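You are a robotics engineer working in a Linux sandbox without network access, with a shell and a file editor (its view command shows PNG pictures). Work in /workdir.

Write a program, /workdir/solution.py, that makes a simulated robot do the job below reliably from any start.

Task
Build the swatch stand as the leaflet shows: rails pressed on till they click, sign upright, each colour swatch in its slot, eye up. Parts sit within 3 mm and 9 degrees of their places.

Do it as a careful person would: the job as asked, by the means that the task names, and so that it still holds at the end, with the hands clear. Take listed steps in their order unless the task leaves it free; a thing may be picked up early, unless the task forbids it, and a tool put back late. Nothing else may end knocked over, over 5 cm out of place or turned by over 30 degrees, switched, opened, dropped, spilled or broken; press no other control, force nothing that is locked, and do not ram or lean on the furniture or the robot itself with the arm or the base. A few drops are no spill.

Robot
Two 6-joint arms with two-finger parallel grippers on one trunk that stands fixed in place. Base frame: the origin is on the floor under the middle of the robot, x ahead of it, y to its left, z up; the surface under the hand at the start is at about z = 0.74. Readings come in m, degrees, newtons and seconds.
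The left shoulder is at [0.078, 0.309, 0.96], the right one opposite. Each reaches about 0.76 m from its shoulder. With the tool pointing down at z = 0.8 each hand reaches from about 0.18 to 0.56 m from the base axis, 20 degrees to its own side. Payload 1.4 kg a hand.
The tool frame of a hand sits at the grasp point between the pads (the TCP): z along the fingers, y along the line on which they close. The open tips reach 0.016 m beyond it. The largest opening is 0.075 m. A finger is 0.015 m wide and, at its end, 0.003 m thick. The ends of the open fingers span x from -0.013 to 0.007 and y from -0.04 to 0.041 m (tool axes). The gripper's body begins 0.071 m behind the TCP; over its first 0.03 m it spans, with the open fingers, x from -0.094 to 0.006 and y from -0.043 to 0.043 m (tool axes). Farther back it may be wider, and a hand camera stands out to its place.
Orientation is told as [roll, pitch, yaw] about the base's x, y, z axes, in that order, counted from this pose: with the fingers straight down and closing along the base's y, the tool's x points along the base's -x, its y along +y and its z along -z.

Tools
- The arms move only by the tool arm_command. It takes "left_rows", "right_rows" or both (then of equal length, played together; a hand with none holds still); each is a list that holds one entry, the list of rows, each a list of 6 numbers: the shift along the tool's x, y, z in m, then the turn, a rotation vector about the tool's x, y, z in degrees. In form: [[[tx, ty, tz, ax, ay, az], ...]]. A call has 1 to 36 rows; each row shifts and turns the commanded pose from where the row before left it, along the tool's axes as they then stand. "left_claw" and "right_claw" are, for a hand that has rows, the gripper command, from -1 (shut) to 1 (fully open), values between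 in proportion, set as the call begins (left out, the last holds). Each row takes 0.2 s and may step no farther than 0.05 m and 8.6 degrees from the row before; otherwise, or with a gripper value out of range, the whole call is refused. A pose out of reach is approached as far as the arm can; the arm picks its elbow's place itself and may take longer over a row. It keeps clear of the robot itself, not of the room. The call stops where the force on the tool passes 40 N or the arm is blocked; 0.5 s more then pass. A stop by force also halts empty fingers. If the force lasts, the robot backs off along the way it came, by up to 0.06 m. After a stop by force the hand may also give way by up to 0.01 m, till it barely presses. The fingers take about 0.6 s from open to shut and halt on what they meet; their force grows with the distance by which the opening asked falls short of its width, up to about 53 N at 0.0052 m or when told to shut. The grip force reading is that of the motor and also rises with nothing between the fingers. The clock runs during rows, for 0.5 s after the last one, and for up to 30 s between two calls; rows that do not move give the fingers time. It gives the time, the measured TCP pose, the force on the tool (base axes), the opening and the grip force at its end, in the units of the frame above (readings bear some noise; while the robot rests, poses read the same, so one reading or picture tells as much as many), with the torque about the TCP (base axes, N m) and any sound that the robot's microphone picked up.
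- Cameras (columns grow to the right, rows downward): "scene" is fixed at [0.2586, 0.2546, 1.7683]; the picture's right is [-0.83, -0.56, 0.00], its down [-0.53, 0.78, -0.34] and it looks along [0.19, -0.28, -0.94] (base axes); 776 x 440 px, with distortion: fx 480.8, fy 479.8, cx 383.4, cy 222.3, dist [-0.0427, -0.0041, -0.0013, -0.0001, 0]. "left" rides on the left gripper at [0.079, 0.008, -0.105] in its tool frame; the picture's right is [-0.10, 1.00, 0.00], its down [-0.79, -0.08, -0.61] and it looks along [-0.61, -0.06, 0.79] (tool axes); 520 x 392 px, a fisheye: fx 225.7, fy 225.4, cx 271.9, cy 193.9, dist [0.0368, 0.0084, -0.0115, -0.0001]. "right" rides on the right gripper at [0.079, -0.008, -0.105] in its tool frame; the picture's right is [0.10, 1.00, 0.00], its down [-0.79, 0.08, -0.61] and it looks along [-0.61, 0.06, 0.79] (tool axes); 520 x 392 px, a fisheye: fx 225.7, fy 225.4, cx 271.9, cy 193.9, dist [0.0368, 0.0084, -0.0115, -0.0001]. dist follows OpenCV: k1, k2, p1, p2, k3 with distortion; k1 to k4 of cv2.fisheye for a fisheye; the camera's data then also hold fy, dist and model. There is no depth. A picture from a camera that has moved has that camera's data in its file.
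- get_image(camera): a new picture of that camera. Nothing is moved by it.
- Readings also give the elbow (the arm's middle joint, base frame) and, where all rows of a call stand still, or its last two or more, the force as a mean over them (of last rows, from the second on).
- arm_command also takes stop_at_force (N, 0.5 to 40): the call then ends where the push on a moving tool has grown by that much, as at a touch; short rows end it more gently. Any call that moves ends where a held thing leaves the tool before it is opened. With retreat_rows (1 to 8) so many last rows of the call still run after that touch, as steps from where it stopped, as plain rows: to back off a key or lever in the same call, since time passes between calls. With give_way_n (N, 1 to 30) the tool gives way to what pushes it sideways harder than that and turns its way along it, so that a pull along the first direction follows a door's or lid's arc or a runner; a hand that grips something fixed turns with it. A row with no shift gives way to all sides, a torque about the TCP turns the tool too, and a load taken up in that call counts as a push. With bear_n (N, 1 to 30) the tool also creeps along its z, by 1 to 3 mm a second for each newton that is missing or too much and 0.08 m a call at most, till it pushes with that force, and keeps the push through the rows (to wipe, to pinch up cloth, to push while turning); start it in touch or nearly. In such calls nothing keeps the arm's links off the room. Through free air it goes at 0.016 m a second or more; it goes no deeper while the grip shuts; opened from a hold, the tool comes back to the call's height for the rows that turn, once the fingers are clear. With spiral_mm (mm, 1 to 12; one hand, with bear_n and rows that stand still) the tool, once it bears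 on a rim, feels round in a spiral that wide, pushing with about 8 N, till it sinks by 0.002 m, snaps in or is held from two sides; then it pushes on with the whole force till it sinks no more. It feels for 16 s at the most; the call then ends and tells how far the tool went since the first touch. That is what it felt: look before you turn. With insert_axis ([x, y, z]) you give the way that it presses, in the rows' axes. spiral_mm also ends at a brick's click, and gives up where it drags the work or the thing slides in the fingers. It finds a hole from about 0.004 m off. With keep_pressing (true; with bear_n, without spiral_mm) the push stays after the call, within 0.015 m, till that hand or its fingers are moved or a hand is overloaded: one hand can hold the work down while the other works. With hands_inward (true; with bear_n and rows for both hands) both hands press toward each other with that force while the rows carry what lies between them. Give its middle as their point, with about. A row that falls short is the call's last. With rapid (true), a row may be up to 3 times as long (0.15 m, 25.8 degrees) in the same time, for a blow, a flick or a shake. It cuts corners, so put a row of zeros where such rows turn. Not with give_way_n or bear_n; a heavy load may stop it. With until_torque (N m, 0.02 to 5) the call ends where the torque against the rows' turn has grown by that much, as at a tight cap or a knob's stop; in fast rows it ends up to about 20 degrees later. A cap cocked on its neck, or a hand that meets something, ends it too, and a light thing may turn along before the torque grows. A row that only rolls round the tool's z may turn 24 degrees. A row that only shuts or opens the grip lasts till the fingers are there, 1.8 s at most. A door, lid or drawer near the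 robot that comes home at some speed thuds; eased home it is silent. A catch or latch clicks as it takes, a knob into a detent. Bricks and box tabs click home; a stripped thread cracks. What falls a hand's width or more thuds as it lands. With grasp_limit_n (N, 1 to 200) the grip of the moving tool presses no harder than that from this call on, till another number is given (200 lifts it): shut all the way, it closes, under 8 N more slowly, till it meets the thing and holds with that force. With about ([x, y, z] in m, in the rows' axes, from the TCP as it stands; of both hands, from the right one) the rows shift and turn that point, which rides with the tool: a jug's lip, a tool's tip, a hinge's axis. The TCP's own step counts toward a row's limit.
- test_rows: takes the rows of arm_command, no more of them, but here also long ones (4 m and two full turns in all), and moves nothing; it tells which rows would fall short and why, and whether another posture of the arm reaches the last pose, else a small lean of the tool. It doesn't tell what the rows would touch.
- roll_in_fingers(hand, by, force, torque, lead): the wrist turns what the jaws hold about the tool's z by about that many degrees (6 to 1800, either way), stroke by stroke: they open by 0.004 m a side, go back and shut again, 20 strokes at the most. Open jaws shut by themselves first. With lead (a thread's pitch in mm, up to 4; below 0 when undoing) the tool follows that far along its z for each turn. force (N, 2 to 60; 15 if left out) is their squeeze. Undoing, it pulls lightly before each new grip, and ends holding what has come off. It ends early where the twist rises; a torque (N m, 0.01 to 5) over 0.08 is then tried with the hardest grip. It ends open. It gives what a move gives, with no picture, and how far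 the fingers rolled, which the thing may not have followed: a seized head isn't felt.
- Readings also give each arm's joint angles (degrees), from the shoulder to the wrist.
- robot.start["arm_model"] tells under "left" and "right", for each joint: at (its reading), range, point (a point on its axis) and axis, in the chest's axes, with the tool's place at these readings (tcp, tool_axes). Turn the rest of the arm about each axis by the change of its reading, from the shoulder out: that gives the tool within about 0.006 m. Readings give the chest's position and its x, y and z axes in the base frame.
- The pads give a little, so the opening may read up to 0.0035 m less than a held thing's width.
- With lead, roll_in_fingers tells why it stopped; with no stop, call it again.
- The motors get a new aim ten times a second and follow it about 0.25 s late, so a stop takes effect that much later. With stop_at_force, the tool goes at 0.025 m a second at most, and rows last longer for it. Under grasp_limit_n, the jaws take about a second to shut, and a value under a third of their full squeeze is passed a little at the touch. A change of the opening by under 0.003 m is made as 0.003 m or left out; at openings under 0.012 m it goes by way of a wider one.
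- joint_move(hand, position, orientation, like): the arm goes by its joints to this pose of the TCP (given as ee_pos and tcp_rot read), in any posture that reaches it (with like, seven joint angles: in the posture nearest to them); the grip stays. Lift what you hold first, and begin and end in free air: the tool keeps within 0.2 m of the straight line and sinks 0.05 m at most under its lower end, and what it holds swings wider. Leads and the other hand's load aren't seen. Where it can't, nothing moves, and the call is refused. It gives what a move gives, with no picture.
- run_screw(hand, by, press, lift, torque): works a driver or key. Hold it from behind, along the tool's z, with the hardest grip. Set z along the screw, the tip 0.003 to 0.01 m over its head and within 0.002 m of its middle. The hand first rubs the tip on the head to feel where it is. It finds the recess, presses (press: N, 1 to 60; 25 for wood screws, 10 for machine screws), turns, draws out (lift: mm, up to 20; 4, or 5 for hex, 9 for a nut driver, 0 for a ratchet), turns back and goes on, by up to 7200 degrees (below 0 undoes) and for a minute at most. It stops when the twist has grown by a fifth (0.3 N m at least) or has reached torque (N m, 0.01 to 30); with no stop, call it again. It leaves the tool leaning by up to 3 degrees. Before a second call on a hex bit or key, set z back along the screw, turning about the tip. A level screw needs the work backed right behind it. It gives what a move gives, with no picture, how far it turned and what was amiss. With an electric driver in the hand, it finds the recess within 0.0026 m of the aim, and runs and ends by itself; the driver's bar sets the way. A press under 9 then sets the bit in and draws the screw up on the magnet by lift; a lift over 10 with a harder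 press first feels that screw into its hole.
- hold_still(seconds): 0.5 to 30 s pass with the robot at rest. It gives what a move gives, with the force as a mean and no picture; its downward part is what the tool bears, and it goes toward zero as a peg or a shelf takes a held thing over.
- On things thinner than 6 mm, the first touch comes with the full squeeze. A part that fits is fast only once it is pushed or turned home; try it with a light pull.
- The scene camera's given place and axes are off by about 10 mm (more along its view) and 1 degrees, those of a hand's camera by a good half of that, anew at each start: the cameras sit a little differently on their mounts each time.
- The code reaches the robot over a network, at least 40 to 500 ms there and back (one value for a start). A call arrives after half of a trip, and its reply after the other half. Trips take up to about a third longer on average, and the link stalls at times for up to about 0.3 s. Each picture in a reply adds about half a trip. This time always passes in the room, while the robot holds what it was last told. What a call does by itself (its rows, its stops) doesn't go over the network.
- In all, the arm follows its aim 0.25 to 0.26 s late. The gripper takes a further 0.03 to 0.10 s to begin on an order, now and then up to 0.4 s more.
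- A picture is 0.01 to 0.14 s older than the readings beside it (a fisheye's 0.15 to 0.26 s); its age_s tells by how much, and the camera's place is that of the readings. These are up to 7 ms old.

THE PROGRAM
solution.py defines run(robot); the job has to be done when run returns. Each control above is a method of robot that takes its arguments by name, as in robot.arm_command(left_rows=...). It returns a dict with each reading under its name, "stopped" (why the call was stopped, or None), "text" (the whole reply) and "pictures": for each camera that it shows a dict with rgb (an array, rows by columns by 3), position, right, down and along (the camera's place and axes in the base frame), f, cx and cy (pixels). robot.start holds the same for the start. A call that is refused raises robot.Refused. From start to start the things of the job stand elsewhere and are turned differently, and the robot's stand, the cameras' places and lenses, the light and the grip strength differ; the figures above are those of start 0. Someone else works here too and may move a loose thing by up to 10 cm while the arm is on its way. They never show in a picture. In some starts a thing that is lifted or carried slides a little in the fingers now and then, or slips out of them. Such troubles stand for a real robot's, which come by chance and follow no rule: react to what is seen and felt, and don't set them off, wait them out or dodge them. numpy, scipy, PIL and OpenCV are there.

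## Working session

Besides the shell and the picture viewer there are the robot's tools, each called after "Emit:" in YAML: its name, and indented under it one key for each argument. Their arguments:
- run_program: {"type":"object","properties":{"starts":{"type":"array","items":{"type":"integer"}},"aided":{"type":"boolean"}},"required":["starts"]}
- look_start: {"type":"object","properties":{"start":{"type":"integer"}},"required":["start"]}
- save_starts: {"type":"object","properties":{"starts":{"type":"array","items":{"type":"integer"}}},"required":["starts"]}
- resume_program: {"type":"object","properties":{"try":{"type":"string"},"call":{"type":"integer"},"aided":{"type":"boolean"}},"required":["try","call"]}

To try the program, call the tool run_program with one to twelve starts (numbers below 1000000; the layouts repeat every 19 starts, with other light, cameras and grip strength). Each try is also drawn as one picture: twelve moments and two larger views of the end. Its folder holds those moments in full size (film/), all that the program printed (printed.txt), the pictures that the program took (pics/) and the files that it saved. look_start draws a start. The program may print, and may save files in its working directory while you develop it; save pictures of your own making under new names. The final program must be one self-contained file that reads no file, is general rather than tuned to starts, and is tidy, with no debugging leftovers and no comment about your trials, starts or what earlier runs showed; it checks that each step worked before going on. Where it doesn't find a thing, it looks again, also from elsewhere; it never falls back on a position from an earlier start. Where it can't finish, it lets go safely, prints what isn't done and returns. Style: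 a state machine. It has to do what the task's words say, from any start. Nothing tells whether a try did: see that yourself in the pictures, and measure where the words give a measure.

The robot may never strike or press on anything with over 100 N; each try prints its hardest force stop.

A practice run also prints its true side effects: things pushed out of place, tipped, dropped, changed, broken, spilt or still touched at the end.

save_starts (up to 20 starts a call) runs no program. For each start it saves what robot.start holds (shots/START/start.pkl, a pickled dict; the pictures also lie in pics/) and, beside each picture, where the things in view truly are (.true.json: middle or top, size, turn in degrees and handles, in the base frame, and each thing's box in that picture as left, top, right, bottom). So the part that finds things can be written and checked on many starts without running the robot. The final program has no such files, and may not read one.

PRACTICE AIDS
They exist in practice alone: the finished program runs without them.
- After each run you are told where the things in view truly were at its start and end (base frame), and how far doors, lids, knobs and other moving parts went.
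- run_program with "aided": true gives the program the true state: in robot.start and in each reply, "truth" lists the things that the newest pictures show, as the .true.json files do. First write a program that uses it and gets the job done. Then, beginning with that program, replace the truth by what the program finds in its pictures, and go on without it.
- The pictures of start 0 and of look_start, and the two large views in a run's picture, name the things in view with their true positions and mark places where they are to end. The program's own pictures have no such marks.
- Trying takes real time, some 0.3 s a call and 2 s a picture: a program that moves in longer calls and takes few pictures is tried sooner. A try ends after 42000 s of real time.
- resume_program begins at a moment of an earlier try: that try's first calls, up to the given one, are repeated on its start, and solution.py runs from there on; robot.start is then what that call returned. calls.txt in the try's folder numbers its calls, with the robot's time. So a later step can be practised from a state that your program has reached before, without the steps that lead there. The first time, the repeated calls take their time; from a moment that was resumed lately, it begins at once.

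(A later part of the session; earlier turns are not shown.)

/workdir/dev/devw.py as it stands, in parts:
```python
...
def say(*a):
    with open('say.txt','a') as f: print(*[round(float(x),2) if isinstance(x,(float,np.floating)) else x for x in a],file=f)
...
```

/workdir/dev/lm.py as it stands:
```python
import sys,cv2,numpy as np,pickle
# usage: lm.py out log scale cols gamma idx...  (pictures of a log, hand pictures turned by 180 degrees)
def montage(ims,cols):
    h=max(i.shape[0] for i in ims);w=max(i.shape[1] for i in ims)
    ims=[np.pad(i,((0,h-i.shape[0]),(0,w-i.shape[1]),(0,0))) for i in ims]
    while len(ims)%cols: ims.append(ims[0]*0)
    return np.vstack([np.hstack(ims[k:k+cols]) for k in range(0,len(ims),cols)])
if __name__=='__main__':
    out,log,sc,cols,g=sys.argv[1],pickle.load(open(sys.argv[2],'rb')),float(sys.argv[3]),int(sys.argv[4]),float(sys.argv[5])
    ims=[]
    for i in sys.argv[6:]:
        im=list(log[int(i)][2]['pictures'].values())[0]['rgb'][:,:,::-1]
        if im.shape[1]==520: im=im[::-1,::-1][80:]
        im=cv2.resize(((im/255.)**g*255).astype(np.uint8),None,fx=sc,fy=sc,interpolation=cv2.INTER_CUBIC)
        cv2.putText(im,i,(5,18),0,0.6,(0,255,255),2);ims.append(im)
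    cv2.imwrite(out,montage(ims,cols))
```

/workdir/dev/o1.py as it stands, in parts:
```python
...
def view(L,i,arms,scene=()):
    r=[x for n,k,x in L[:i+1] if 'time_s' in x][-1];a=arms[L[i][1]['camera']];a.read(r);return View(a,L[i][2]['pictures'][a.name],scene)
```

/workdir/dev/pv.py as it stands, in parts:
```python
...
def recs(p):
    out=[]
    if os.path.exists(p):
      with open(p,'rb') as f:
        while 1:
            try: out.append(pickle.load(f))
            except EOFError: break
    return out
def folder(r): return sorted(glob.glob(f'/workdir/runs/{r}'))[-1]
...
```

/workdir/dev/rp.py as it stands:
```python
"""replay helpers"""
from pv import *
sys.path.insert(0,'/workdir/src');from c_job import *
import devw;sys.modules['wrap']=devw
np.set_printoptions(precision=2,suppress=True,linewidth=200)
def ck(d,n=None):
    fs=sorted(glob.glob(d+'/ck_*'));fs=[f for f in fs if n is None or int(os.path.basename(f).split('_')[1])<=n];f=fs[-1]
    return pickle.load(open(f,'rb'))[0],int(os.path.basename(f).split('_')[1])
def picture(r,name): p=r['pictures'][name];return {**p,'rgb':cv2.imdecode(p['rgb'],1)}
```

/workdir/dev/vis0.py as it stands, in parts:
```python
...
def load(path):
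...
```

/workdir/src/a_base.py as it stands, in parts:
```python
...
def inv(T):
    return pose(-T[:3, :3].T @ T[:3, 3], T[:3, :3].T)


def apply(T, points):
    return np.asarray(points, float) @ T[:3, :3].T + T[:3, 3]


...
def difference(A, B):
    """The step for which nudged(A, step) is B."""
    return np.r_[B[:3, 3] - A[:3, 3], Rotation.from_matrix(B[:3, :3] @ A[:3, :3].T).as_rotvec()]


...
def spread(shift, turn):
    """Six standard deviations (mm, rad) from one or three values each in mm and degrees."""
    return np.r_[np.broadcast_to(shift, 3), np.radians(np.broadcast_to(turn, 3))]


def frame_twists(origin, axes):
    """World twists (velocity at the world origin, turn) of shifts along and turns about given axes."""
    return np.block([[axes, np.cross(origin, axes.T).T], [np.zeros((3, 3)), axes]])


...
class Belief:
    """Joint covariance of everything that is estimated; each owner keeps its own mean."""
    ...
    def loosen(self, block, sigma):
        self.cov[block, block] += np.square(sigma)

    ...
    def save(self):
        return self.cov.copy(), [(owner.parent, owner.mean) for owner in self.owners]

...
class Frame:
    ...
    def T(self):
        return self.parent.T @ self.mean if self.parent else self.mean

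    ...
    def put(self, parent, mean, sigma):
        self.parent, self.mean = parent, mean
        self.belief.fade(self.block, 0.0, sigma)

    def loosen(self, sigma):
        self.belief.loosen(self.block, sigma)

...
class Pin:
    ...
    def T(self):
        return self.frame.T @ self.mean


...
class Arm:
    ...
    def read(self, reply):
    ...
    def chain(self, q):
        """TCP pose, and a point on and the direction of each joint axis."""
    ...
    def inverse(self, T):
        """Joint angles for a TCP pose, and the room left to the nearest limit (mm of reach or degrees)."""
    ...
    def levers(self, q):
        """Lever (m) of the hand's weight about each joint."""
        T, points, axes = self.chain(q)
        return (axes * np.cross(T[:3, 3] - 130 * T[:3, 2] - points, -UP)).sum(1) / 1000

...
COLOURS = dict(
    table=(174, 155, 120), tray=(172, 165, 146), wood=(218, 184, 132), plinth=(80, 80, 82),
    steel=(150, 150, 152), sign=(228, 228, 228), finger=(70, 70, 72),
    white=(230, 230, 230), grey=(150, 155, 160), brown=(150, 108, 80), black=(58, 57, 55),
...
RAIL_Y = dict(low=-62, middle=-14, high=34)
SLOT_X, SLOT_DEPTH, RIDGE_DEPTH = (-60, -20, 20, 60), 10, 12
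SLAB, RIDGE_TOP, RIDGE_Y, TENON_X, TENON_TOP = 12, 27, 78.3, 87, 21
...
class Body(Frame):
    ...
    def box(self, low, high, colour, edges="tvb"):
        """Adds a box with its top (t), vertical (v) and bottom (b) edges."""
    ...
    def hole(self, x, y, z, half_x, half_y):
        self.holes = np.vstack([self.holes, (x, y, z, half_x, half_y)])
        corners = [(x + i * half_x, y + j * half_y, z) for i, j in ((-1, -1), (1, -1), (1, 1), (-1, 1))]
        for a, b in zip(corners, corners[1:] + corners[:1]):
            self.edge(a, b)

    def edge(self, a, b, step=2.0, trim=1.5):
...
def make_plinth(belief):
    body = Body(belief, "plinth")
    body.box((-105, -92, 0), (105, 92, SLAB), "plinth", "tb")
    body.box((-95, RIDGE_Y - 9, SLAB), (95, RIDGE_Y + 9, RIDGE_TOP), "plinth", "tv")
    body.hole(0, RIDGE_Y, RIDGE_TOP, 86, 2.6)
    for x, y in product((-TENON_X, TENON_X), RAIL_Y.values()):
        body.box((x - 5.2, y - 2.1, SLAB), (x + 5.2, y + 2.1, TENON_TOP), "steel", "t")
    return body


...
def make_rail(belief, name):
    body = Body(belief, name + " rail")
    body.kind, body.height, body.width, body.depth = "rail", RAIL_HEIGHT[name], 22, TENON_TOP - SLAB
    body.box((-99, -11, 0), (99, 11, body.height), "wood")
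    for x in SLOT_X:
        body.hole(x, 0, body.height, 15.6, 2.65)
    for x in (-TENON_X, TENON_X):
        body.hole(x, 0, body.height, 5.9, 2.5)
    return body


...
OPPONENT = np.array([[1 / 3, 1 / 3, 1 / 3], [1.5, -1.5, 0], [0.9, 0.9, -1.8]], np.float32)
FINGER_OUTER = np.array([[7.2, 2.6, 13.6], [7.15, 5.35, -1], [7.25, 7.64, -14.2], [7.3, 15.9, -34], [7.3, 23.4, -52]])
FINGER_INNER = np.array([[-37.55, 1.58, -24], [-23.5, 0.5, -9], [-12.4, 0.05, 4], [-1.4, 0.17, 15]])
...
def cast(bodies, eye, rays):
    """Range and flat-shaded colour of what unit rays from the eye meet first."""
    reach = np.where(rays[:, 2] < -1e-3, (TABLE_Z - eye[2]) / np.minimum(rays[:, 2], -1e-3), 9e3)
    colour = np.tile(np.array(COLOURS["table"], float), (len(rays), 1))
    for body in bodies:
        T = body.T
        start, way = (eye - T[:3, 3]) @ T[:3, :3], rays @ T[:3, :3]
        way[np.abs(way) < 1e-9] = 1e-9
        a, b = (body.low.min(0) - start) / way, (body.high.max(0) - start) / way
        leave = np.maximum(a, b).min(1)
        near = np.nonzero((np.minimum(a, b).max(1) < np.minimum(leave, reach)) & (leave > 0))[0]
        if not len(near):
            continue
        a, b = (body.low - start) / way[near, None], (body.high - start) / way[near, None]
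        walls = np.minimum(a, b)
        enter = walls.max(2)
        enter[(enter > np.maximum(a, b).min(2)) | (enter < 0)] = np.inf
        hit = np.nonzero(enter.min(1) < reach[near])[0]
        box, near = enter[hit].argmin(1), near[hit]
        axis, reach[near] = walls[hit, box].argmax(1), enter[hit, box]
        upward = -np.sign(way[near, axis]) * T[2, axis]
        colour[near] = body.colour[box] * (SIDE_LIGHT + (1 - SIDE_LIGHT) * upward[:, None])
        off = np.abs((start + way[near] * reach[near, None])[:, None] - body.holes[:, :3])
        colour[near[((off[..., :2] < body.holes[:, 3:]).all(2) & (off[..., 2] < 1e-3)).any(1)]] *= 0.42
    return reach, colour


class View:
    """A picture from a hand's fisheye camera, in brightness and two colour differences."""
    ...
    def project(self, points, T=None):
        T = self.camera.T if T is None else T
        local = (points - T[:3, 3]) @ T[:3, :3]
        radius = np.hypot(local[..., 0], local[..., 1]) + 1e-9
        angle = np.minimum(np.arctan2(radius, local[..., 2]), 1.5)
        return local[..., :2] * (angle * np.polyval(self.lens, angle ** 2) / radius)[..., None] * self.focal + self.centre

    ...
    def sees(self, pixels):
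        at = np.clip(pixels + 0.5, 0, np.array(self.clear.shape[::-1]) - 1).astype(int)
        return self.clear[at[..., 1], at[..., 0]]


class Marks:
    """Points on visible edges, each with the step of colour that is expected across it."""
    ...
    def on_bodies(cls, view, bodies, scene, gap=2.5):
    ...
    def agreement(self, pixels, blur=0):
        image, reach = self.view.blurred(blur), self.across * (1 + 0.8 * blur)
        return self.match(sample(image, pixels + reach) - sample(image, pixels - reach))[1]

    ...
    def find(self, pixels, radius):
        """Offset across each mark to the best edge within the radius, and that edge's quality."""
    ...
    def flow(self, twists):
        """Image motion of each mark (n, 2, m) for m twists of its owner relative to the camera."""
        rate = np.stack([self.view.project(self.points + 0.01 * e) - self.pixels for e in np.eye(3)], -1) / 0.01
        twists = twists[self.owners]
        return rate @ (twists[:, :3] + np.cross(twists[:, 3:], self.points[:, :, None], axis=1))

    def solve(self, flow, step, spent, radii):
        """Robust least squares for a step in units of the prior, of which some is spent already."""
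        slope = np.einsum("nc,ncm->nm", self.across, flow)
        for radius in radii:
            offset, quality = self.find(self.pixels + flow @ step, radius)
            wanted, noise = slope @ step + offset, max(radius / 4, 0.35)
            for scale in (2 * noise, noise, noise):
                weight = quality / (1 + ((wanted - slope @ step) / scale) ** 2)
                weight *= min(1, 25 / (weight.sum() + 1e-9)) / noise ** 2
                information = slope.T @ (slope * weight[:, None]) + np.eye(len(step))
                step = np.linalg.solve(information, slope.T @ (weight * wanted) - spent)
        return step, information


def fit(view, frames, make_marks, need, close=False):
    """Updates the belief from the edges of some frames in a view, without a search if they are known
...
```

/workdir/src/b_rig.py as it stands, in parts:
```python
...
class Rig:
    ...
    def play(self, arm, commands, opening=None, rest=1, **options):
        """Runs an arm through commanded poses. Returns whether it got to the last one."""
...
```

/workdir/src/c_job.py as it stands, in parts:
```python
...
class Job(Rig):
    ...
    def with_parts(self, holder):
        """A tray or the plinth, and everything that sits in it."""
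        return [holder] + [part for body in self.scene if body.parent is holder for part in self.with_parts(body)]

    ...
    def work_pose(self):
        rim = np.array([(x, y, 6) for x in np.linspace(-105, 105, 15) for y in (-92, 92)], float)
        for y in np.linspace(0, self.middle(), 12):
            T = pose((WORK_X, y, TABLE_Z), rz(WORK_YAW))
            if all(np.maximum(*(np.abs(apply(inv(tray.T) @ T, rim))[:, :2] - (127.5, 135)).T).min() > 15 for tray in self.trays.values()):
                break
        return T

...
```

```bash
cd /workdir; python3 dev/pv.py 014_start4 6 3 200,20,300,160 -151 390,20,490,160 -151 80,20,180,160 -151
```

```text
(no output)
```

View /workdir/v/a.png

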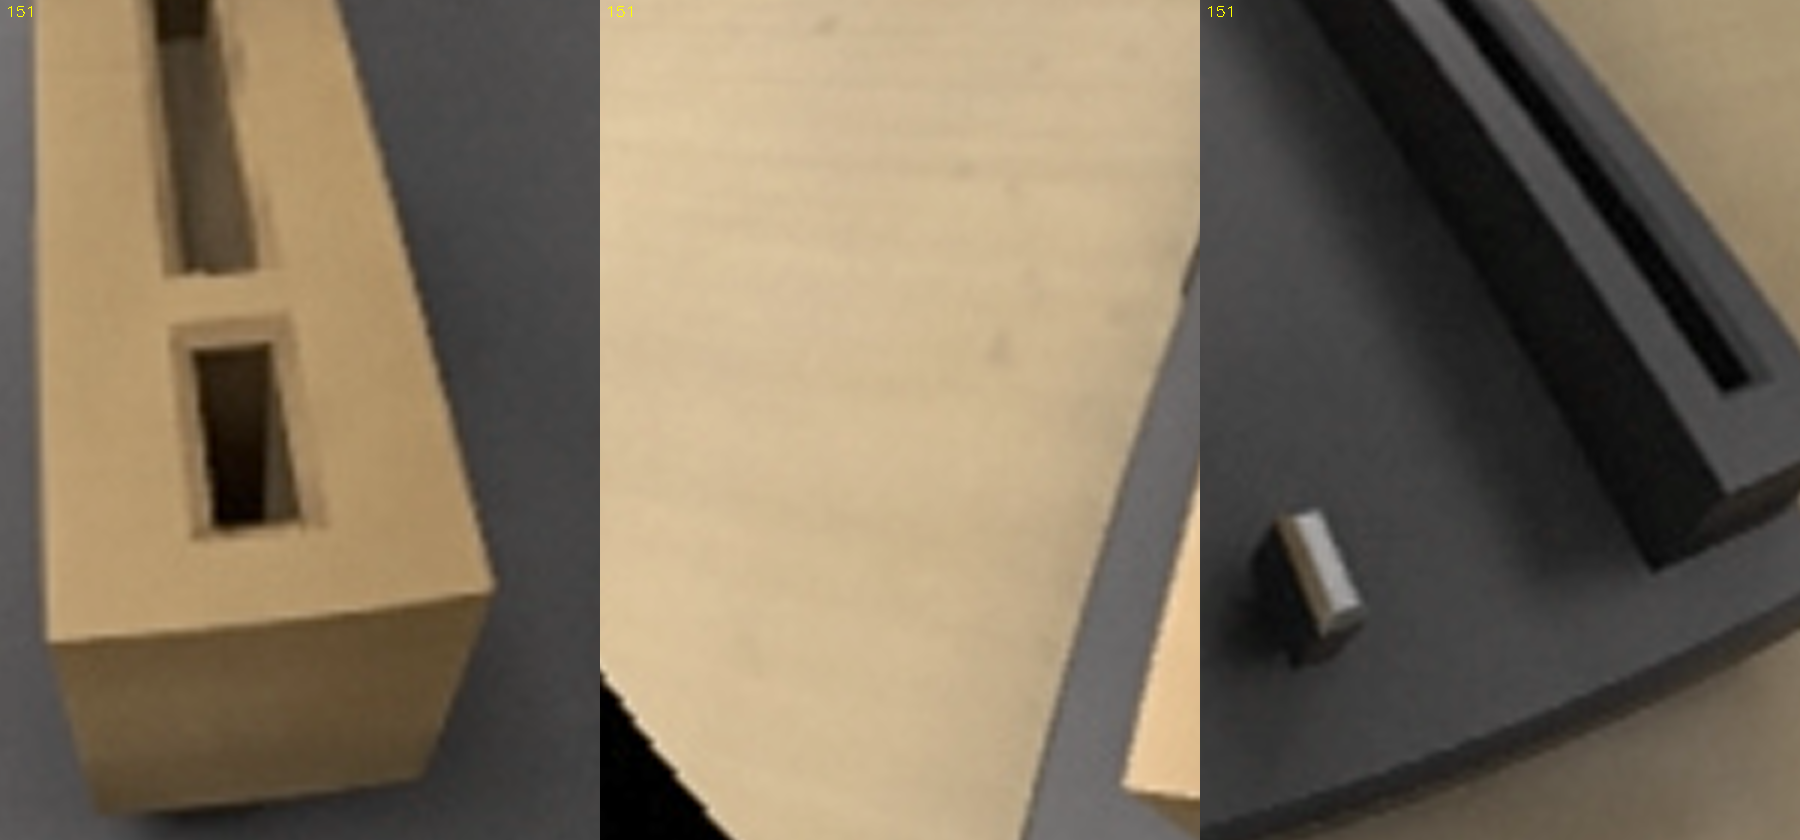

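```bash
cd /workdir; python3 - <<'E'
s=open('src/a_base.py').read()
s=s.replace('''        self.holes = np.vstack([self.holes, (x, y, z, half_x, half_y)])
        corners = [(x + i * half_x, y + j * half_y, z) for i, j in ((-1, -1), (1, -1), (1, 1), (-1, 1))]
        for a, b in zip(corners, corners[1:] + corners[:1]):
            self.edge(a, b)
''','''        """Adds a hole with a chamfered mouth."""
        self.holes = np.vstack([self.holes, (x, y, z, half_x, half_y)])
        for rim in (0, CHAMFER):
            corners = [(x + i * (half_x + rim), y + j * (half_y + rim), z - CHAMFER + rim)
                       for i, j in ((-1, -1), (1, -1), (1, 1), (-1, 1))]
            for a, b in zip(corners, corners[1:] + corners[:1]):
                self.edge(a, b, trim=0.5 + rim)
''')
s=s.replace('''        off = np.abs((start + way[near] * reach[near, None])[:, None] - body.holes[:, :3])
        colour[near[((off[..., :2] < body.holes[:, 3:]).all(2) & (off[..., 2] < 1e-3)).any(1)]] *= 0.42
''','''        off = (start + way[near] * reach[near, None])[:, None] - body.holes[:, :3]
        ray, hole = np.nonzero((np.abs(off[..., :2]) < body.holes[:, 3:] + CHAMFER).all(2) & (np.abs(off[..., 2]) < 1e-3))
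        mouth = near[ray]
        deeper = CHAMFER / np.abs(way[mouth, 2])
        reach[mouth] += deeper
        colour[mouth[(np.abs(off[ray, hole, :2] + way[mouth, :2] * deeper[:, None]) < body.holes[hole, 3:]).all(1)]] *= 0.42
''')
s=s.replace("SLOT_X, SLOT_DEPTH, RIDGE_DEPTH = (-60, -20, 20, 60), 10, 12","SLOT_X, SLOT_DEPTH, RIDGE_DEPTH, CHAMFER = (-60, -20, 20, 60), 10, 12, 1.5")
open('src/a_base.py','w').write(s)
E
cat >> dev/rp.py <<'E'
def rebuild(s):
    """today's geometry on an old checkpoint"""
    B=Belief()
    for b,new in [(s.plinth,make_plinth(B))]+[(r,make_rail(B,k)) for k,r in s.rails.items()]:
        for a in('low','high','colour','points','tangents','holes'): setattr(b,a,getattr(new,a))
CALLS={}
def case(run,n):
    """job state just before picture n (earlier pictures since the checkpoint are skipped), and the view"""
    d=folder(run);s,n0=ck(d,n-1);rebuild(s)
    if d not in CALLS: CALLS[d]={k:(nm,kw,r) for k,nm,kw,r in recs(d+'/calls.pk')}
    for k in range(n0+1,n):
        nm,kw,r=CALLS[d][k]
        if nm!='get_image':
            for a in s.arms:a.read(r)
    nm,kw,r=CALLS[d][n];arm=[a for a in s.arms if a.name==kw['camera']][0]
    return s,arm,View(arm,picture(r,arm.name),s.scene)
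def draw(view,marks,sc=3,crop=(40,20,480,280),text=''):
    im=cv2.resize(view.rgb[:,:,::-1].astype(np.uint8),None,fx=sc,fy=sc,interpolation=cv2.INTER_CUBIC)
    for m in marks:
        for u,g in zip(m.pixels,m.agreement(m.pixels) if len(m) else []): cv2.circle(im,tuple(((u+.5)*sc*16-8).astype(int)),int(6+3*sc),(0,255,0) if g>.4 else (0,0,255),-1,cv2.LINE_AA,4)
    x0,y0,x1,y1=[int(c*sc) for c in crop];im=np.ascontiguousarray(im[y0:y1,x0:x1][::-1,::-1]);cv2.putText(im,text,(5,16),0,.5,(0,255,255),1);return im
E
grep -n 'see.*rail\|^==' runs/014_start17/say.txt | grep -v hunt | awk '{printf "%s %s %s %s %s | ", $2,$3,$4,$5,$6} END {print ""}' | cut -c1-2500
cat > dev/g1.py <<'E'
from rp import *
import a_base
from collections import defaultdict
cases=[('014_start3',108),('014_start3',112),('014_start4',143),('014_start4',147),('014_start17',128),('014_start17',132),('014_start17',142),('014_start0',101),('014_start4',132),('014_start4',134)]
for c in(0.8,1.2,1.5,2.0):
  a_base.CHAMFER=c;res=defaultdict(list);sc=[]
  for run,n in cases:
    try:s,arm,v=case(run,n)
    except Exception as e: print(run,n,e);continue
    b=s.todo[0]
    for k in range(3): b.loosen(spread(2,2));q=a_base.fit(v,[b],lambda:Marks.on_bodies(v,[b],s.scene),0.1)
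    m=Marks.on_bodies(v,[b],s.scene);sc.append(q);off,qu=m.find(m.pixels,2);L=apply(inv(b.T),m.points);eye=apply(inv(b.T),v.camera.T[:3,3])
    for p,o,w,ac,P in zip(L,off,qu,m.across,m.points):
        if w<.5: continue
        h=b.holes[np.abs(b.holes[:,0]-p[0]).argmin()];d=p[:2]-h[:2];e=np.abs(d)-h[3:]
        if p[2]>b.height-3 and e.max()<c+.1:
            ax=e.argmax();out=np.zeros(3);out[ax]=np.sign(d[ax]);nm=('slot' if h[3]>10 else 'mort','xy'[ax],'rim' if e.max()>.1 else 'in','far' if (p-eye)@out>0 else 'near')
        elif p[2]>b.height-.1:
            ax=int(abs(p[1])>10.9);out=np.zeros(3);out[ax]=np.sign(p[ax]);nm=('box','xy'[ax])
        else: continue
        r=(v.project(P+b.T[:3,:3]@out*.1)-v.project(P))@ac*10
        if abs(r)>.7: res[nm].append(o/r)
  print(c,np.round(sc,2),np.mean(sc).round(3));print('  ',*[f"{' '.join(k)} {np.median(x):.2f}({len(x)});" for k,x in sorted(res.items())])
E
cd dev; OMP_NUM_THREADS=1 python3 g1.py
```

```text
0 calibrate t 0.0 cpu | 10 find_trays t 8.6 cpu | 24 find_parts t 39.6 cpu | 24 find_plinth t 39.6 cpu | 30 draw_plinth t 67.4 cpu | 44 draw_plinth t 94.7 cpu | 44 pick t 94.7 cpu | see 46 low rail 0.74 | see 48 low rail 0.69 | see 50 low rail 0.54 | see 54 low rail 0.61 | 54 carry t 107.5 cpu | see 56 low rail 0.85 | see 58 low rail 0.84 | 58 insert t 112.9 cpu | see 60 low rail 0.85 | 61 press t 116.0 cpu | 62 release t 119.2 cpu | 65 check t 122.5 cpu | see 67 low rail 0.74 | 67 pick t 125.8 cpu | see 70 middle rail 0.53 | see 72 middle rail 0.6 | see 74 middle rail 0.75 | see 78 middle rail 0.77 | 78 hand_over t 143.6 cpu | see 80 middle rail 0.56 | see 82 middle rail 0.66 | see 84 middle rail 0.6 | see 86 middle rail 0.58 | see 91 middle rail 0.79 | 91 carry t 162.2 cpu | see 93 middle rail 0.84 | see 95 middle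 rail 0.84 | 95 insert t 166.7 cpu | see 97 middle rail 0.84 | see 99 middle rail 0.84 | see 101 middle rail 0.84 | see 103 middle rail 0.84 | 104 press t 173.4 cpu | 105 release t 176.8 cpu | 108 check t 180.1 cpu | see 110 middle rail 0.82 | 110 pick t 183.5 cpu | see 112 high rail 0.77 | see 114 high rail 0.62 | see 117 high rail 0.65 | see 123 high rail 0.59 | 123 carry t 199.8 cpu | see 125 high rail 0.76 | see 127 high rail 0.77 | 127 insert t 205.2 cpu | see 129 high rail 0.77 | see 131 high rail 0.76 | see 133 high rail 0.75 | see 135 high rail 0.78 | 136 press t 211.9 cpu | 137 release t 215.3 cpu | 140 check t 218.6 cpu | see 142 high rail 0.78 | 142 pick t 221.9 cpu | 
014_start17 128 'camera'
014_start17 132 'camera'
0.8 [0.81 0.78 0.84 0.81 0.79 0.84 0.76 0.76] 0.801
   box x -0.01(49); box y 0.06(733); mort x in far -0.04(16); mort x in near 0.22(13); mort y in far -0.25(70); mort y in near -0.11(32); mort y rim near -0.13(2); slot x in far -0.49(31); slot x in near 0.14(17); slot x rim near 0.11(19); slot y in far -0.40(438); slot y in near -0.16(200); slot y rim near -0.22(46);
014_start17 128 'camera'
014_start17 132 'camera'
1.2 [0.82 0.78 0.84 0.82 0.78 0.85 0.77 0.72] 0.798
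   box x 0.01(49); box y 0.06(743); mort x in far -0.03(15); mort x in near 0.07(14); mort y in far -0.21(71); mort y in near -0.15(31); slot x in far -0.37(29); slot x in near 0.09(16); slot x rim near 0.01(18); slot y in far -0.38(438); slot y in near -0.26(199);
014_start17 128 'camera'
014_start17 132 'camera'
1.5 [0.81 0.78 0.84 0.82 0.78 0.85 0.76 0.75] 0.8
   box x 0.03(49); box y 0.04(744); mort x in far 0.06(15); mort x in near 0.01(14); mort y in far -0.19(61); mort y in near -0.20(38); slot x in far -0.32(27); slot x in near -0.01(16); slot x rim near -0.09(18); slot y in far -0.37(394); slot y in near -0.33(241);
014_start17 128 'camera'
014_start17 132 'camera'
2.0 [0.82 0.78 0.84 0.82 0.78 0.81 0.76 0.75] 0.796
   box x 0.05(49); box y 0.02(735); mort x in far 0.25(15); mort x in near 0.03(14); mort y in far -0.11(54); mort y in near -0.24(43); slot x in far -0.14(27); slot x in near -0.14(16); slot x rim near -0.35(22); slot y in far -0.29(350); slot y in near -0.37(283);
```

```bash
cd /workdir; python3 - <<'E'
s=open('src/a_base.py').read()
s=s.replace("body.hole(0, RIDGE_Y, RIDGE_TOP, 86, 2.6)","body.hole(0, RIDGE_Y, RIDGE_TOP, 85.4, 2.3)")
s=s.replace("body.hole(x, 0, body.height, 15.6, 2.65)","body.hole(x, 0, body.height, 15.35, 2.3)")
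s=s.replace("body.hole(x, 0, body.height, 5.9, 2.5)","body.hole(x, 0, body.height, 5.9, 2.3)")
s=s.replace("weight *= min(1, 25 / (weight.sum() + 1e-9)) / noise ** 2","weight *= min(1, 25 / (weight.sum() + 1e-9)) / EDGE_NOISE ** 2")
s=s.replace("max(radius / 4, 0.35)","max(radius / 4, EDGE_NOISE)")
s=s.replace("FINGER_OUTER = np","EDGE_NOISE = 0.35\nFINGER_OUTER = np",1)
open('src/a_base.py','w').write(s)
E
cat > dev/g2.py <<'E'
from rp import *
import a_base
rows=[]
for run in['014_start0','014_start3','014_start4','014_start17','010_start0']:
  d=folder(run);C={k:(nm,kw,r) for k,nm,kw,r in recs(d+'/calls.pk')};MV={m['n']:m for m in recs(d+'/moves.pk')}
  fs=sorted(glob.glob(d+'/ck_*'))
  for f in fs:
    if not f.endswith('carry.pk'): continue
    n0=int(os.path.basename(f).split('_')[1]);s=pickle.load(open(f,'rb'))[0];rebuild(s);arm=s.arm;k=n0+1;prev=None;mean0=arm.mean.copy();mean0[12:]=0;out=[]
    while k+1 in C and C[k][0]=='arm_command' and C[k+1][0]=='get_image':
        q0=arm.joints
        for a in s.arms:a.read(C[k][2])
        v=View(arm,picture(C[k+1][2],arm.name),s.scene);B=s.with_parts(s.plinth)
        for it in range(2): s.plinth.loosen(spread(1.5,.5));q=a_base.fit(v,B,lambda:Marks.on_bodies(v,B,s.scene),.3)
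        if prev is None: cam0=arm.camera.mean
        tool=inv(s.plinth.T)@arm.camera.T@inv(cam0)
        if prev is None: P0=arm.chain(arm.joints+np.degrees(mean0[:6]+mean0[6:12]*arm.levers(arm.joints)))[0]@inv(tool)
        e=arm.inverse(P0@tool)[0]-arm.joints-np.degrees(mean0[:6]+mean0[6:12]*arm.levers(arm.joints))
        if prev is not None: rows.append(np.r_[arm.joints-q0,MV[k]['head'],MV[prev[0]]['head'],e-prev[1]])
        print(run[-7:],k,round(q,2),'dq',arm.joints-q0,'h',MV[k]['head'].astype(int),'e',e) if run in('014_start4','014_start3') else 0
        prev=k,e;k+=2
R=np.array(rows);np.save('/tmp/play.npy',R)
for j in range(6):
    x=R[:,6+j]-R[:,12+j];print(j,'sd',R[:,18+j].std().round(3),'slope',(x@R[:,18+j]/(x@x)).round(3),'res',(R[:,18+j]-x*(x@R[:,18+j]/(x@x))).std().round(3))
E
cd dev; OMP_NUM_THREADS=1 python3 g2.py
```

```text
_start3 107 0.93 dq [-43.71 -34.65  57.91 -43.65  -9.16 -45.2 ] h [-1  1  1 -1 -1 -1] e [-0. -0.  0.  0.  0.  0.]
_start3 109 0.9 dq [ 0.44  5.22  2.81 -7.93 -0.21  0.27] h [ 1  1  1 -1 -1  1] e [-0.14  0.22 -0.21  0.07 -0.21 -0.26]
_start3 111 0.89 dq [ 0.11  1.79  0.62 -2.47  0.42  0.26] h [ 1  1  1 -1  1  1] e [ 0.1   0.4  -0.54  0.26 -0.33 -0.48]
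_start3 113 0.89 dq [-0.18  0.08 -0.31  0.38 -0.31  0.39] h [-1  1 -1  1 -1  1] e [ 0.22  0.37 -0.47  0.2  -0.26 -0.48]
_start3 115 0.87 dq [-0.04 -0.05  0.07 -0.49  0.22 -0.34] h [-1  1 -1 -1  1 -1] e [ 0.34  0.68 -0.92  0.43 -0.42 -0.66]
_start4 96 0.9 dq [-39.68 -50.49  87.23 -41.35  -8.15 -50.93] h [-1 -1  1 -1 -1 -1] e [ 0.  0. -0.  0. -0.  0.]
_start4 98 0.8 dq [-0.72  5.99  3.33 -8.76 -0.03  0.61] h [-1  1  1 -1 -1  1] e [ 0.05 -0.11  0.2  -0.07 -0.11 -0.14]
_start4 100 0.81 dq [ 0.34  1.66  0.25 -2.17 -0.04 -0.28] h [ 1  1  1 -1 -1 -1] e [-0.17 -0.19  0.14 -0.01 -0.13 -0.05]
_start4 102 0.82 dq [ 0.16 -0.48  0.42 -0.85  0.29  0.23] h [ 1 -1  1 -1  1  1] e [-0.33 -0.23  0.29 -0.12  0.01  0.  ]
_start4 104 0.88 dq [ 0.3   0.12 -1.66  0.98 -0.12 -0.12] h [ 1  1 -1  1 -1 -1] e [-0.03  0.23 -0.41  0.15 -0.19 -0.3 ]
_start4 106 0.81 dq [-0.2   0.33  1.51 -0.63 -0.23 -0.13] h [-1  1  1 -1 -1 -1] e [-0.1  -0.19  0.19 -0.04  0.01 -0.06]
_start4 142 0.86 dq [-14.61   5.88  -9.36  32.39  41.25  -5.58] h [-1  1 -1  1  1 -1] e [ 0.  0. -0.  0. -0. -0.]
_start4 144 0.78 dq [-0.2   4.33  3.66 -8.42  0.14 -0.01] h [-1  1  1 -1  1 -1] e [ 0.24  0.01 -0.03 -0.06 -0.27 -0.18]
_start4 146 0.74 dq [ 0.3   1.62  0.79 -2.41 -0.01 -0.28] h [ 1  1  1 -1  1 -1] e [-0.25 -0.2   0.41 -0.3  -0.18  0.05]
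_start4 148 0.77 dq [-0.32 -0.07 -0.74  0.61  0.71  0.53] h [-1 -1 -1  1  1  1] e [ 0.04 -0.18  0.37 -0.27 -0.14 -0.04]
_start4 150 0.75 dq [ 0.03  0.02  0.77 -0.82 -0.35 -0.22] h [ 1 -1  1 -1 -1 -1] e [-0.13 -0.23  0.32 -0.18 -0.05 -0.04]
0 sd 0.149 slope -0.086 res 0.114
1 sd 0.147 slope -0.02 res 0.145
2 sd 0.218 slope 0.023 res 0.216
3 sd 0.153 slope -0.005 res 0.153
4 sd 0.106 slope -0.006 res 0.106
5 sd 0.114 slope -0.013 res 0.113
```

```bash
cd /workdir; cat > dev/g3.py <<'E'
from rp import *
import a_base
ims=[]
for run,n in[('014_start4',147),('014_start4',101)]:
    s,arm,v=case(run,n);B=s.with_parts(s.plinth);T0=s.plinth.T
    for it in range(3):
        s.plinth.loosen(spread(2.5,.5))
        for b in B[1:]: b.loosen(spread(1,.2))
        q=a_base.fit(v,B,lambda:Marks.on_bodies(v,B,s.scene),.3);print(q,difference(T0,s.plinth.T)[:3],[difference(b.seat,b.mean)[:3] for b in B[1:]])
    ims.append(draw(v,[Marks.on_bodies(v,B,s.scene)],3.5,(30,10,490,230),f'{q:.2f}'))
cv2.imwrite('/workdir/v/a.png',montage(ims,1))
E
cd dev; OMP_NUM_THREADS=1 python3 g3.py
```

```text
0.7684498 [1.26 0.53 0.67] [array([ 2.08, -0.52,  1.29])]
0.76956517 [1.28 0.52 0.63] [array([ 2.37, -0.39,  1.66])]
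0.7694701 [1.29 0.59 0.6 ] [array([ 2.44, -0.27,  1.86])]
0.8074754 [ 0.62  0.94 -0.58] []
0.80778605 [ 0.62  0.96 -0.57] []
0.8071123 [ 0.62  0.96 -0.57] []
```

View /workdir/v/a.png

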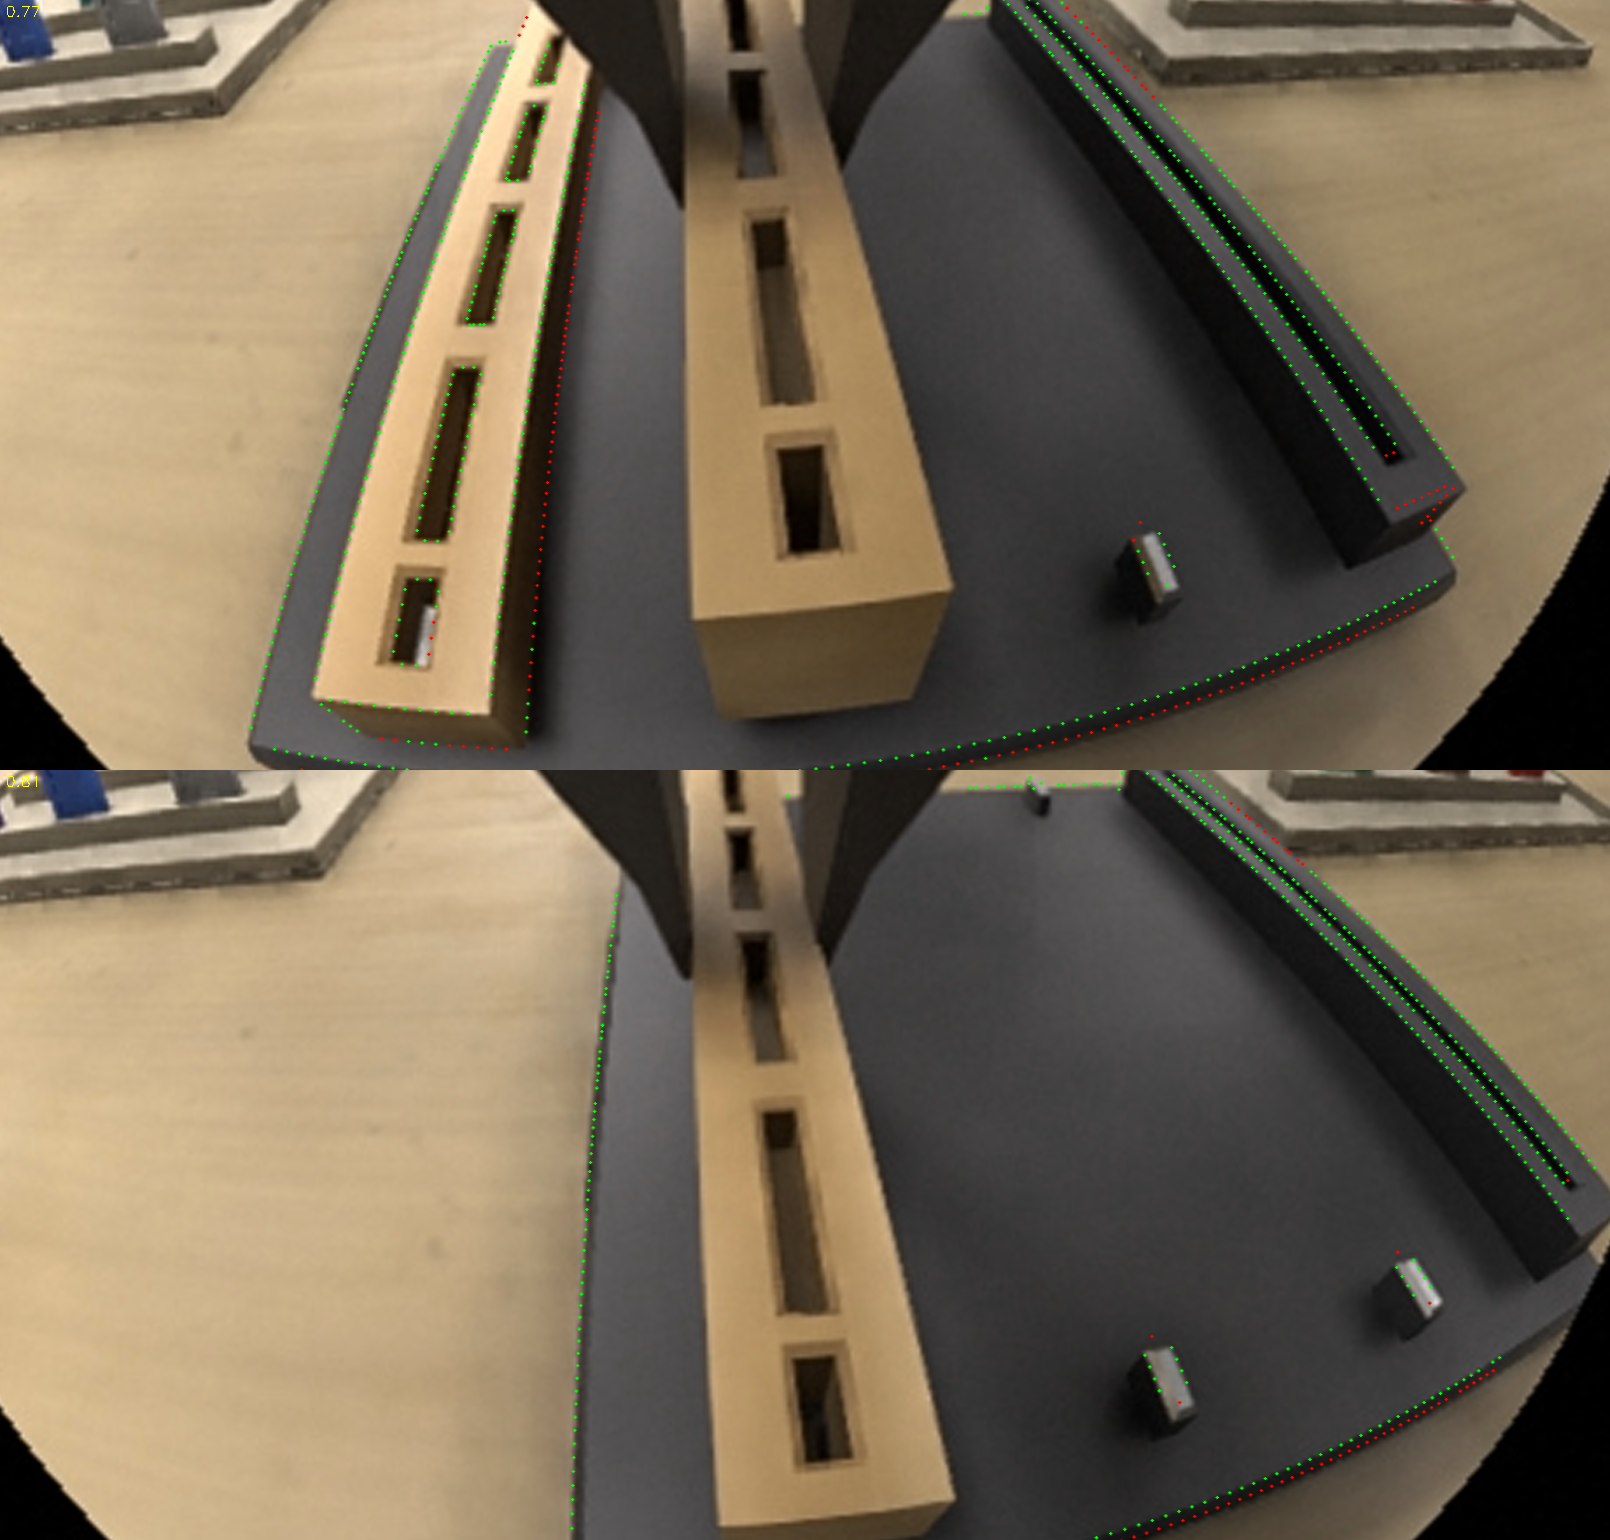

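```bash
cd /workdir; cat > dev/g4.py <<'E'
from rp import *
ims=[]
for run,n,cs in[('014_start4',147,[(405,10),(75,40)]),('014_start17',142,[]),('014_start3',116,[(60,200)])]:
    s,arm,v=case(run,n)
    if not cs:
        P=v.project(apply(s.plinth.T,[(x,y,6) for x in(-105,105) for y in(-92,92)]));cs=[p for p in P if v.sees(p)][:2];print(P)
    for c in cs:
        x,y=max(0,int(c[0])-30),max(0,int(c[1])-25);im=v.rgb[y:y+60,x:x+60][::-1,::-1,::-1]
        ims.append(cv2.resize((np.clip(im/160,0,1)**.8*255).astype(np.uint8),None,fx=6,fy=6,interpolation=cv2.INTER_CUBIC))
cv2.imwrite('/workdir/v/a.png',montage(ims,5))
E
cd dev; OMP_NUM_THREADS=1 python3 g4.py
```

```text
[[418.64  64.83]
 [305.56 145.6 ]
 [258.14 -87.66]
 [158.74  79.83]]
```

View /workdir/v/a.png

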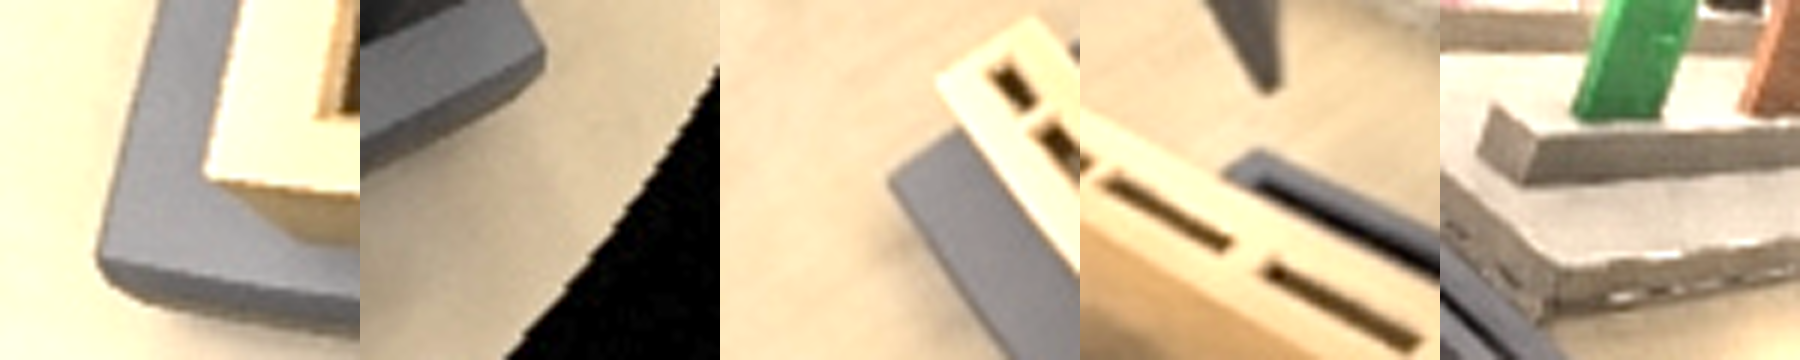

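```bash
cd /workdir; python3 - <<'E'
s=open('src/a_base.py').read()
s=s.replace('''    body.box((-105, -92, 0), (105, 92, SLAB), "plinth", "tb")
''','''    body.box((-105, -92, 0), (105, 92, SLAB - 2), "bevel", "tb")
    body.box((-103, -90, SLAB - 2), (103, 90, SLAB), "plinth", "t")
''')
s=s.replace("plinth=(80, 80, 82),\n","plinth=(80, 80, 82), bevel=(58, 58, 58),\n")
open('src/a_base.py','w').write(s)
E
cat > dev/g5.py <<'E'
from rp import *
import a_base,re
from collections import defaultdict
rows=[];names={}
for run in['014_start0','014_start3','014_start4','014_start17']:
  ns=[int(m[1]) for m in re.finditer(r'see (\d+) plinth\S* [\d.]+ OK',open(folder(run)+'/say.txt').read())]
  for n in ns[::2]:
    s,arm,v=case(run,n)
    if s.plinth not in s.scene or np.linalg.norm((s.plinth.T-s.work_pose())[:2,3])>20: continue
    B=s.with_parts(s.plinth)
    for b in B[1:]: b.put(s.plinth,b.seat,np.zeros(6))
    for it in range(2): s.plinth.loosen(spread(2.5,.5));q=a_base.fit(v,B,lambda:Marks.on_bodies(v,B,s.scene),.3)
    if q<.7: continue
    m=Marks.on_bodies(v,B,s.scene);off,qu=m.find(m.pixels,2.5);L=apply(inv(s.plinth.T),m.points);R=s.plinth.T[:3,:3]
    J=np.einsum('nc,ncm->nm',m.across,m.flow(np.tile(frame_twists(s.plinth.T[:3,3],R),(len(B),1,1))))
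    X=defaultdict(lambda:np.zeros(len(m)))
    for i,(p,o) in enumerate(zip(L,m.owners)):
        jx,jy,jz=J[i,:3];sx,sy=np.sign(p[:2])
        if o: X[B[o].name+' y'][i]=jy;X[B[o].name+' z'][i]=jz
        elif p[2]<=12.01 and(abs(p[0])>102.9 or abs(p[1])>89.9):
            if p[2]>11: X['bevel in'][i]=-(jx*sx if abs(p[0])>102.9 else jy*sy)
            elif p[2]>9: X['bevel down'][i]=-jz
        elif p[1]>60:
            d=p[1]-RIDGE_Y;X['ridge y'][i]=jy;X['ridge z'][i]=jz*(p[2]>25)
            if abs(d)>8.9:X['ridge w'][i]=jy*np.sign(d)
            elif abs(p[0])>94.9:X['ridge l'][i]=jx*sx
            elif abs(p[0])<85.2:X['groove w'][i]=jy*np.sign(d)
            else: X['groove l'][i]=jx*sx
        else:
            d=p[1]-min(RAIL_Y.values(),key=lambda y:abs(y-p[1]));X['tenon x'][i]=jx*sx;X['tenon y'][i]=jy;X['tenon z'][i]=jz;X['tenon w'][i]=jy*np.sign(d)*(abs(d)>2);X['tenon l'][i]=jx*np.sign(p[0]-87*sx)*(abs(d)<2)
    w=np.sqrt(np.maximum(qu,0)*(qu>.5)/(1+(off/.8)**2));P=np.eye(len(m))-(J*w[:,None])@np.linalg.pinv(J*w[:,None])
    rows.append(({k:P@(x*w) for k,x in X.items()},P@(off*w)));print(run[-2:],n,round(q,2),end='; ')
K=sorted({k for X,_ in rows for k in X});A=np.vstack([np.array([X.get(k,0*y) for k in K]).T for X,y in rows]);y=np.concatenate([y for _,y in rows])
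H=A.T@A+np.eye(len(K))*1;x=np.linalg.solve(H,A.T@y);print();print(*[f'{k} {a:.2f}±{b:.2f};' for k,a,b in zip(K,x,np.sqrt(np.diag(np.linalg.inv(H))))]);print(y.std(),(y-A@x).std())
E
cd dev; OMP_NUM_THREADS=1 python3 g5.py
```

```text
t0 59 0.84; t0 63 0.85; t0 67 0.83; t0 87 0.93; t0 91 0.88; t0 114 0.87; t0 118 0.83; t0 122 0.83; t3 76 0.78; t3 83 0.73; t3 110 0.82; t3 114 0.8; t4 75 0.89; t4 82 0.77; t4 99 0.77; t4 103 0.82; t4 107 0.82; t4 130 0.79; t4 134 0.93; t4 141 0.92; t4 145 0.78; t4 149 0.78; 17 58 0.79; 17 82 0.8; 17 86 0.86; 17 93 0.9; 17 97 0.79; 17 101 0.8; 17 110 0.77; 17 127 0.78; 17 131 0.8; 17 135 0.78; 
bevel down -0.12±0.13; bevel in -0.08±0.03; groove l 0.19±0.13; groove w 0.06±0.02; low rail y 0.06±0.08; low rail z 0.24±0.11; middle rail y -0.05±0.09; middle rail z 0.70±0.11; ridge l -0.09±0.07; ridge w 0.11±0.02; ridge y 0.23±0.07; ridge z -0.71±0.11; tenon l -0.32±0.11; tenon w -0.09±0.05; tenon x -0.03±0.11; tenon y -0.02±0.11; tenon z -0.59±0.14;
0.27716650907211804 0.26581349330862614
```

```bash
cd /workdir; sed -i 's/^SLAB, RIDGE_TOP, RIDGE_Y, TENON_X, TENON_TOP = .*/SLAB, RIDGE_TOP, RIDGE_Y, TENON_X, TENON_TOP = 13, 27, 78.5, 87, 22/; s/body.box((x - 5.2, y - 2.1, SLAB), (x + 5.2, y + 2.1, TENON_TOP), "steel", "t")/body.box((x - 5, y - 2, SLAB), (x + 5, y + 2, TENON_TOP - 0.6), "steel", "t")/' src/a_base.py; cd dev; sed -i "s/b.put(s.plinth,b.seat,np.zeros(6))/b.put(s.plinth,shifted(b.seat,UP*(SLAB-b.seat[2,3])),np.zeros(6))/; s/p\[2\]<=12.01/p[2]<=SLAB+.01/; s/if p\[2\]>11:/if p[2]>SLAB-1:/; s/elif p\[2\]>9: X\['bevel down'\]\[i\]=-jz/elif p[2]>9: X['bevel down'][i]=-jz\n            else: X['bottom z'][i]=jz/; s/;print(run\[-2:\],n,round(q,2),end='; ')//" g5.py; OMP_NUM_THREADS=1 python3 g5.py
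```

```text
bevel down -0.01±0.12; bevel in 0.01±0.04; bottom z 5.16±0.60; groove l 0.08±0.12; groove w 0.05±0.02; low rail y 0.15±0.08; low rail z 0.27±0.11; middle rail y 0.01±0.09; middle rail z 0.65±0.11; ridge l -0.16±0.07; ridge w 0.10±0.02; ridge y 0.03±0.07; ridge z -0.02±0.11; tenon l -0.26±0.10; tenon w -0.02±0.08; tenon x -0.21±0.11; tenon y -0.01±0.11; tenon z -0.12±0.14;
0.2721798273812631 0.25847683919957887
```

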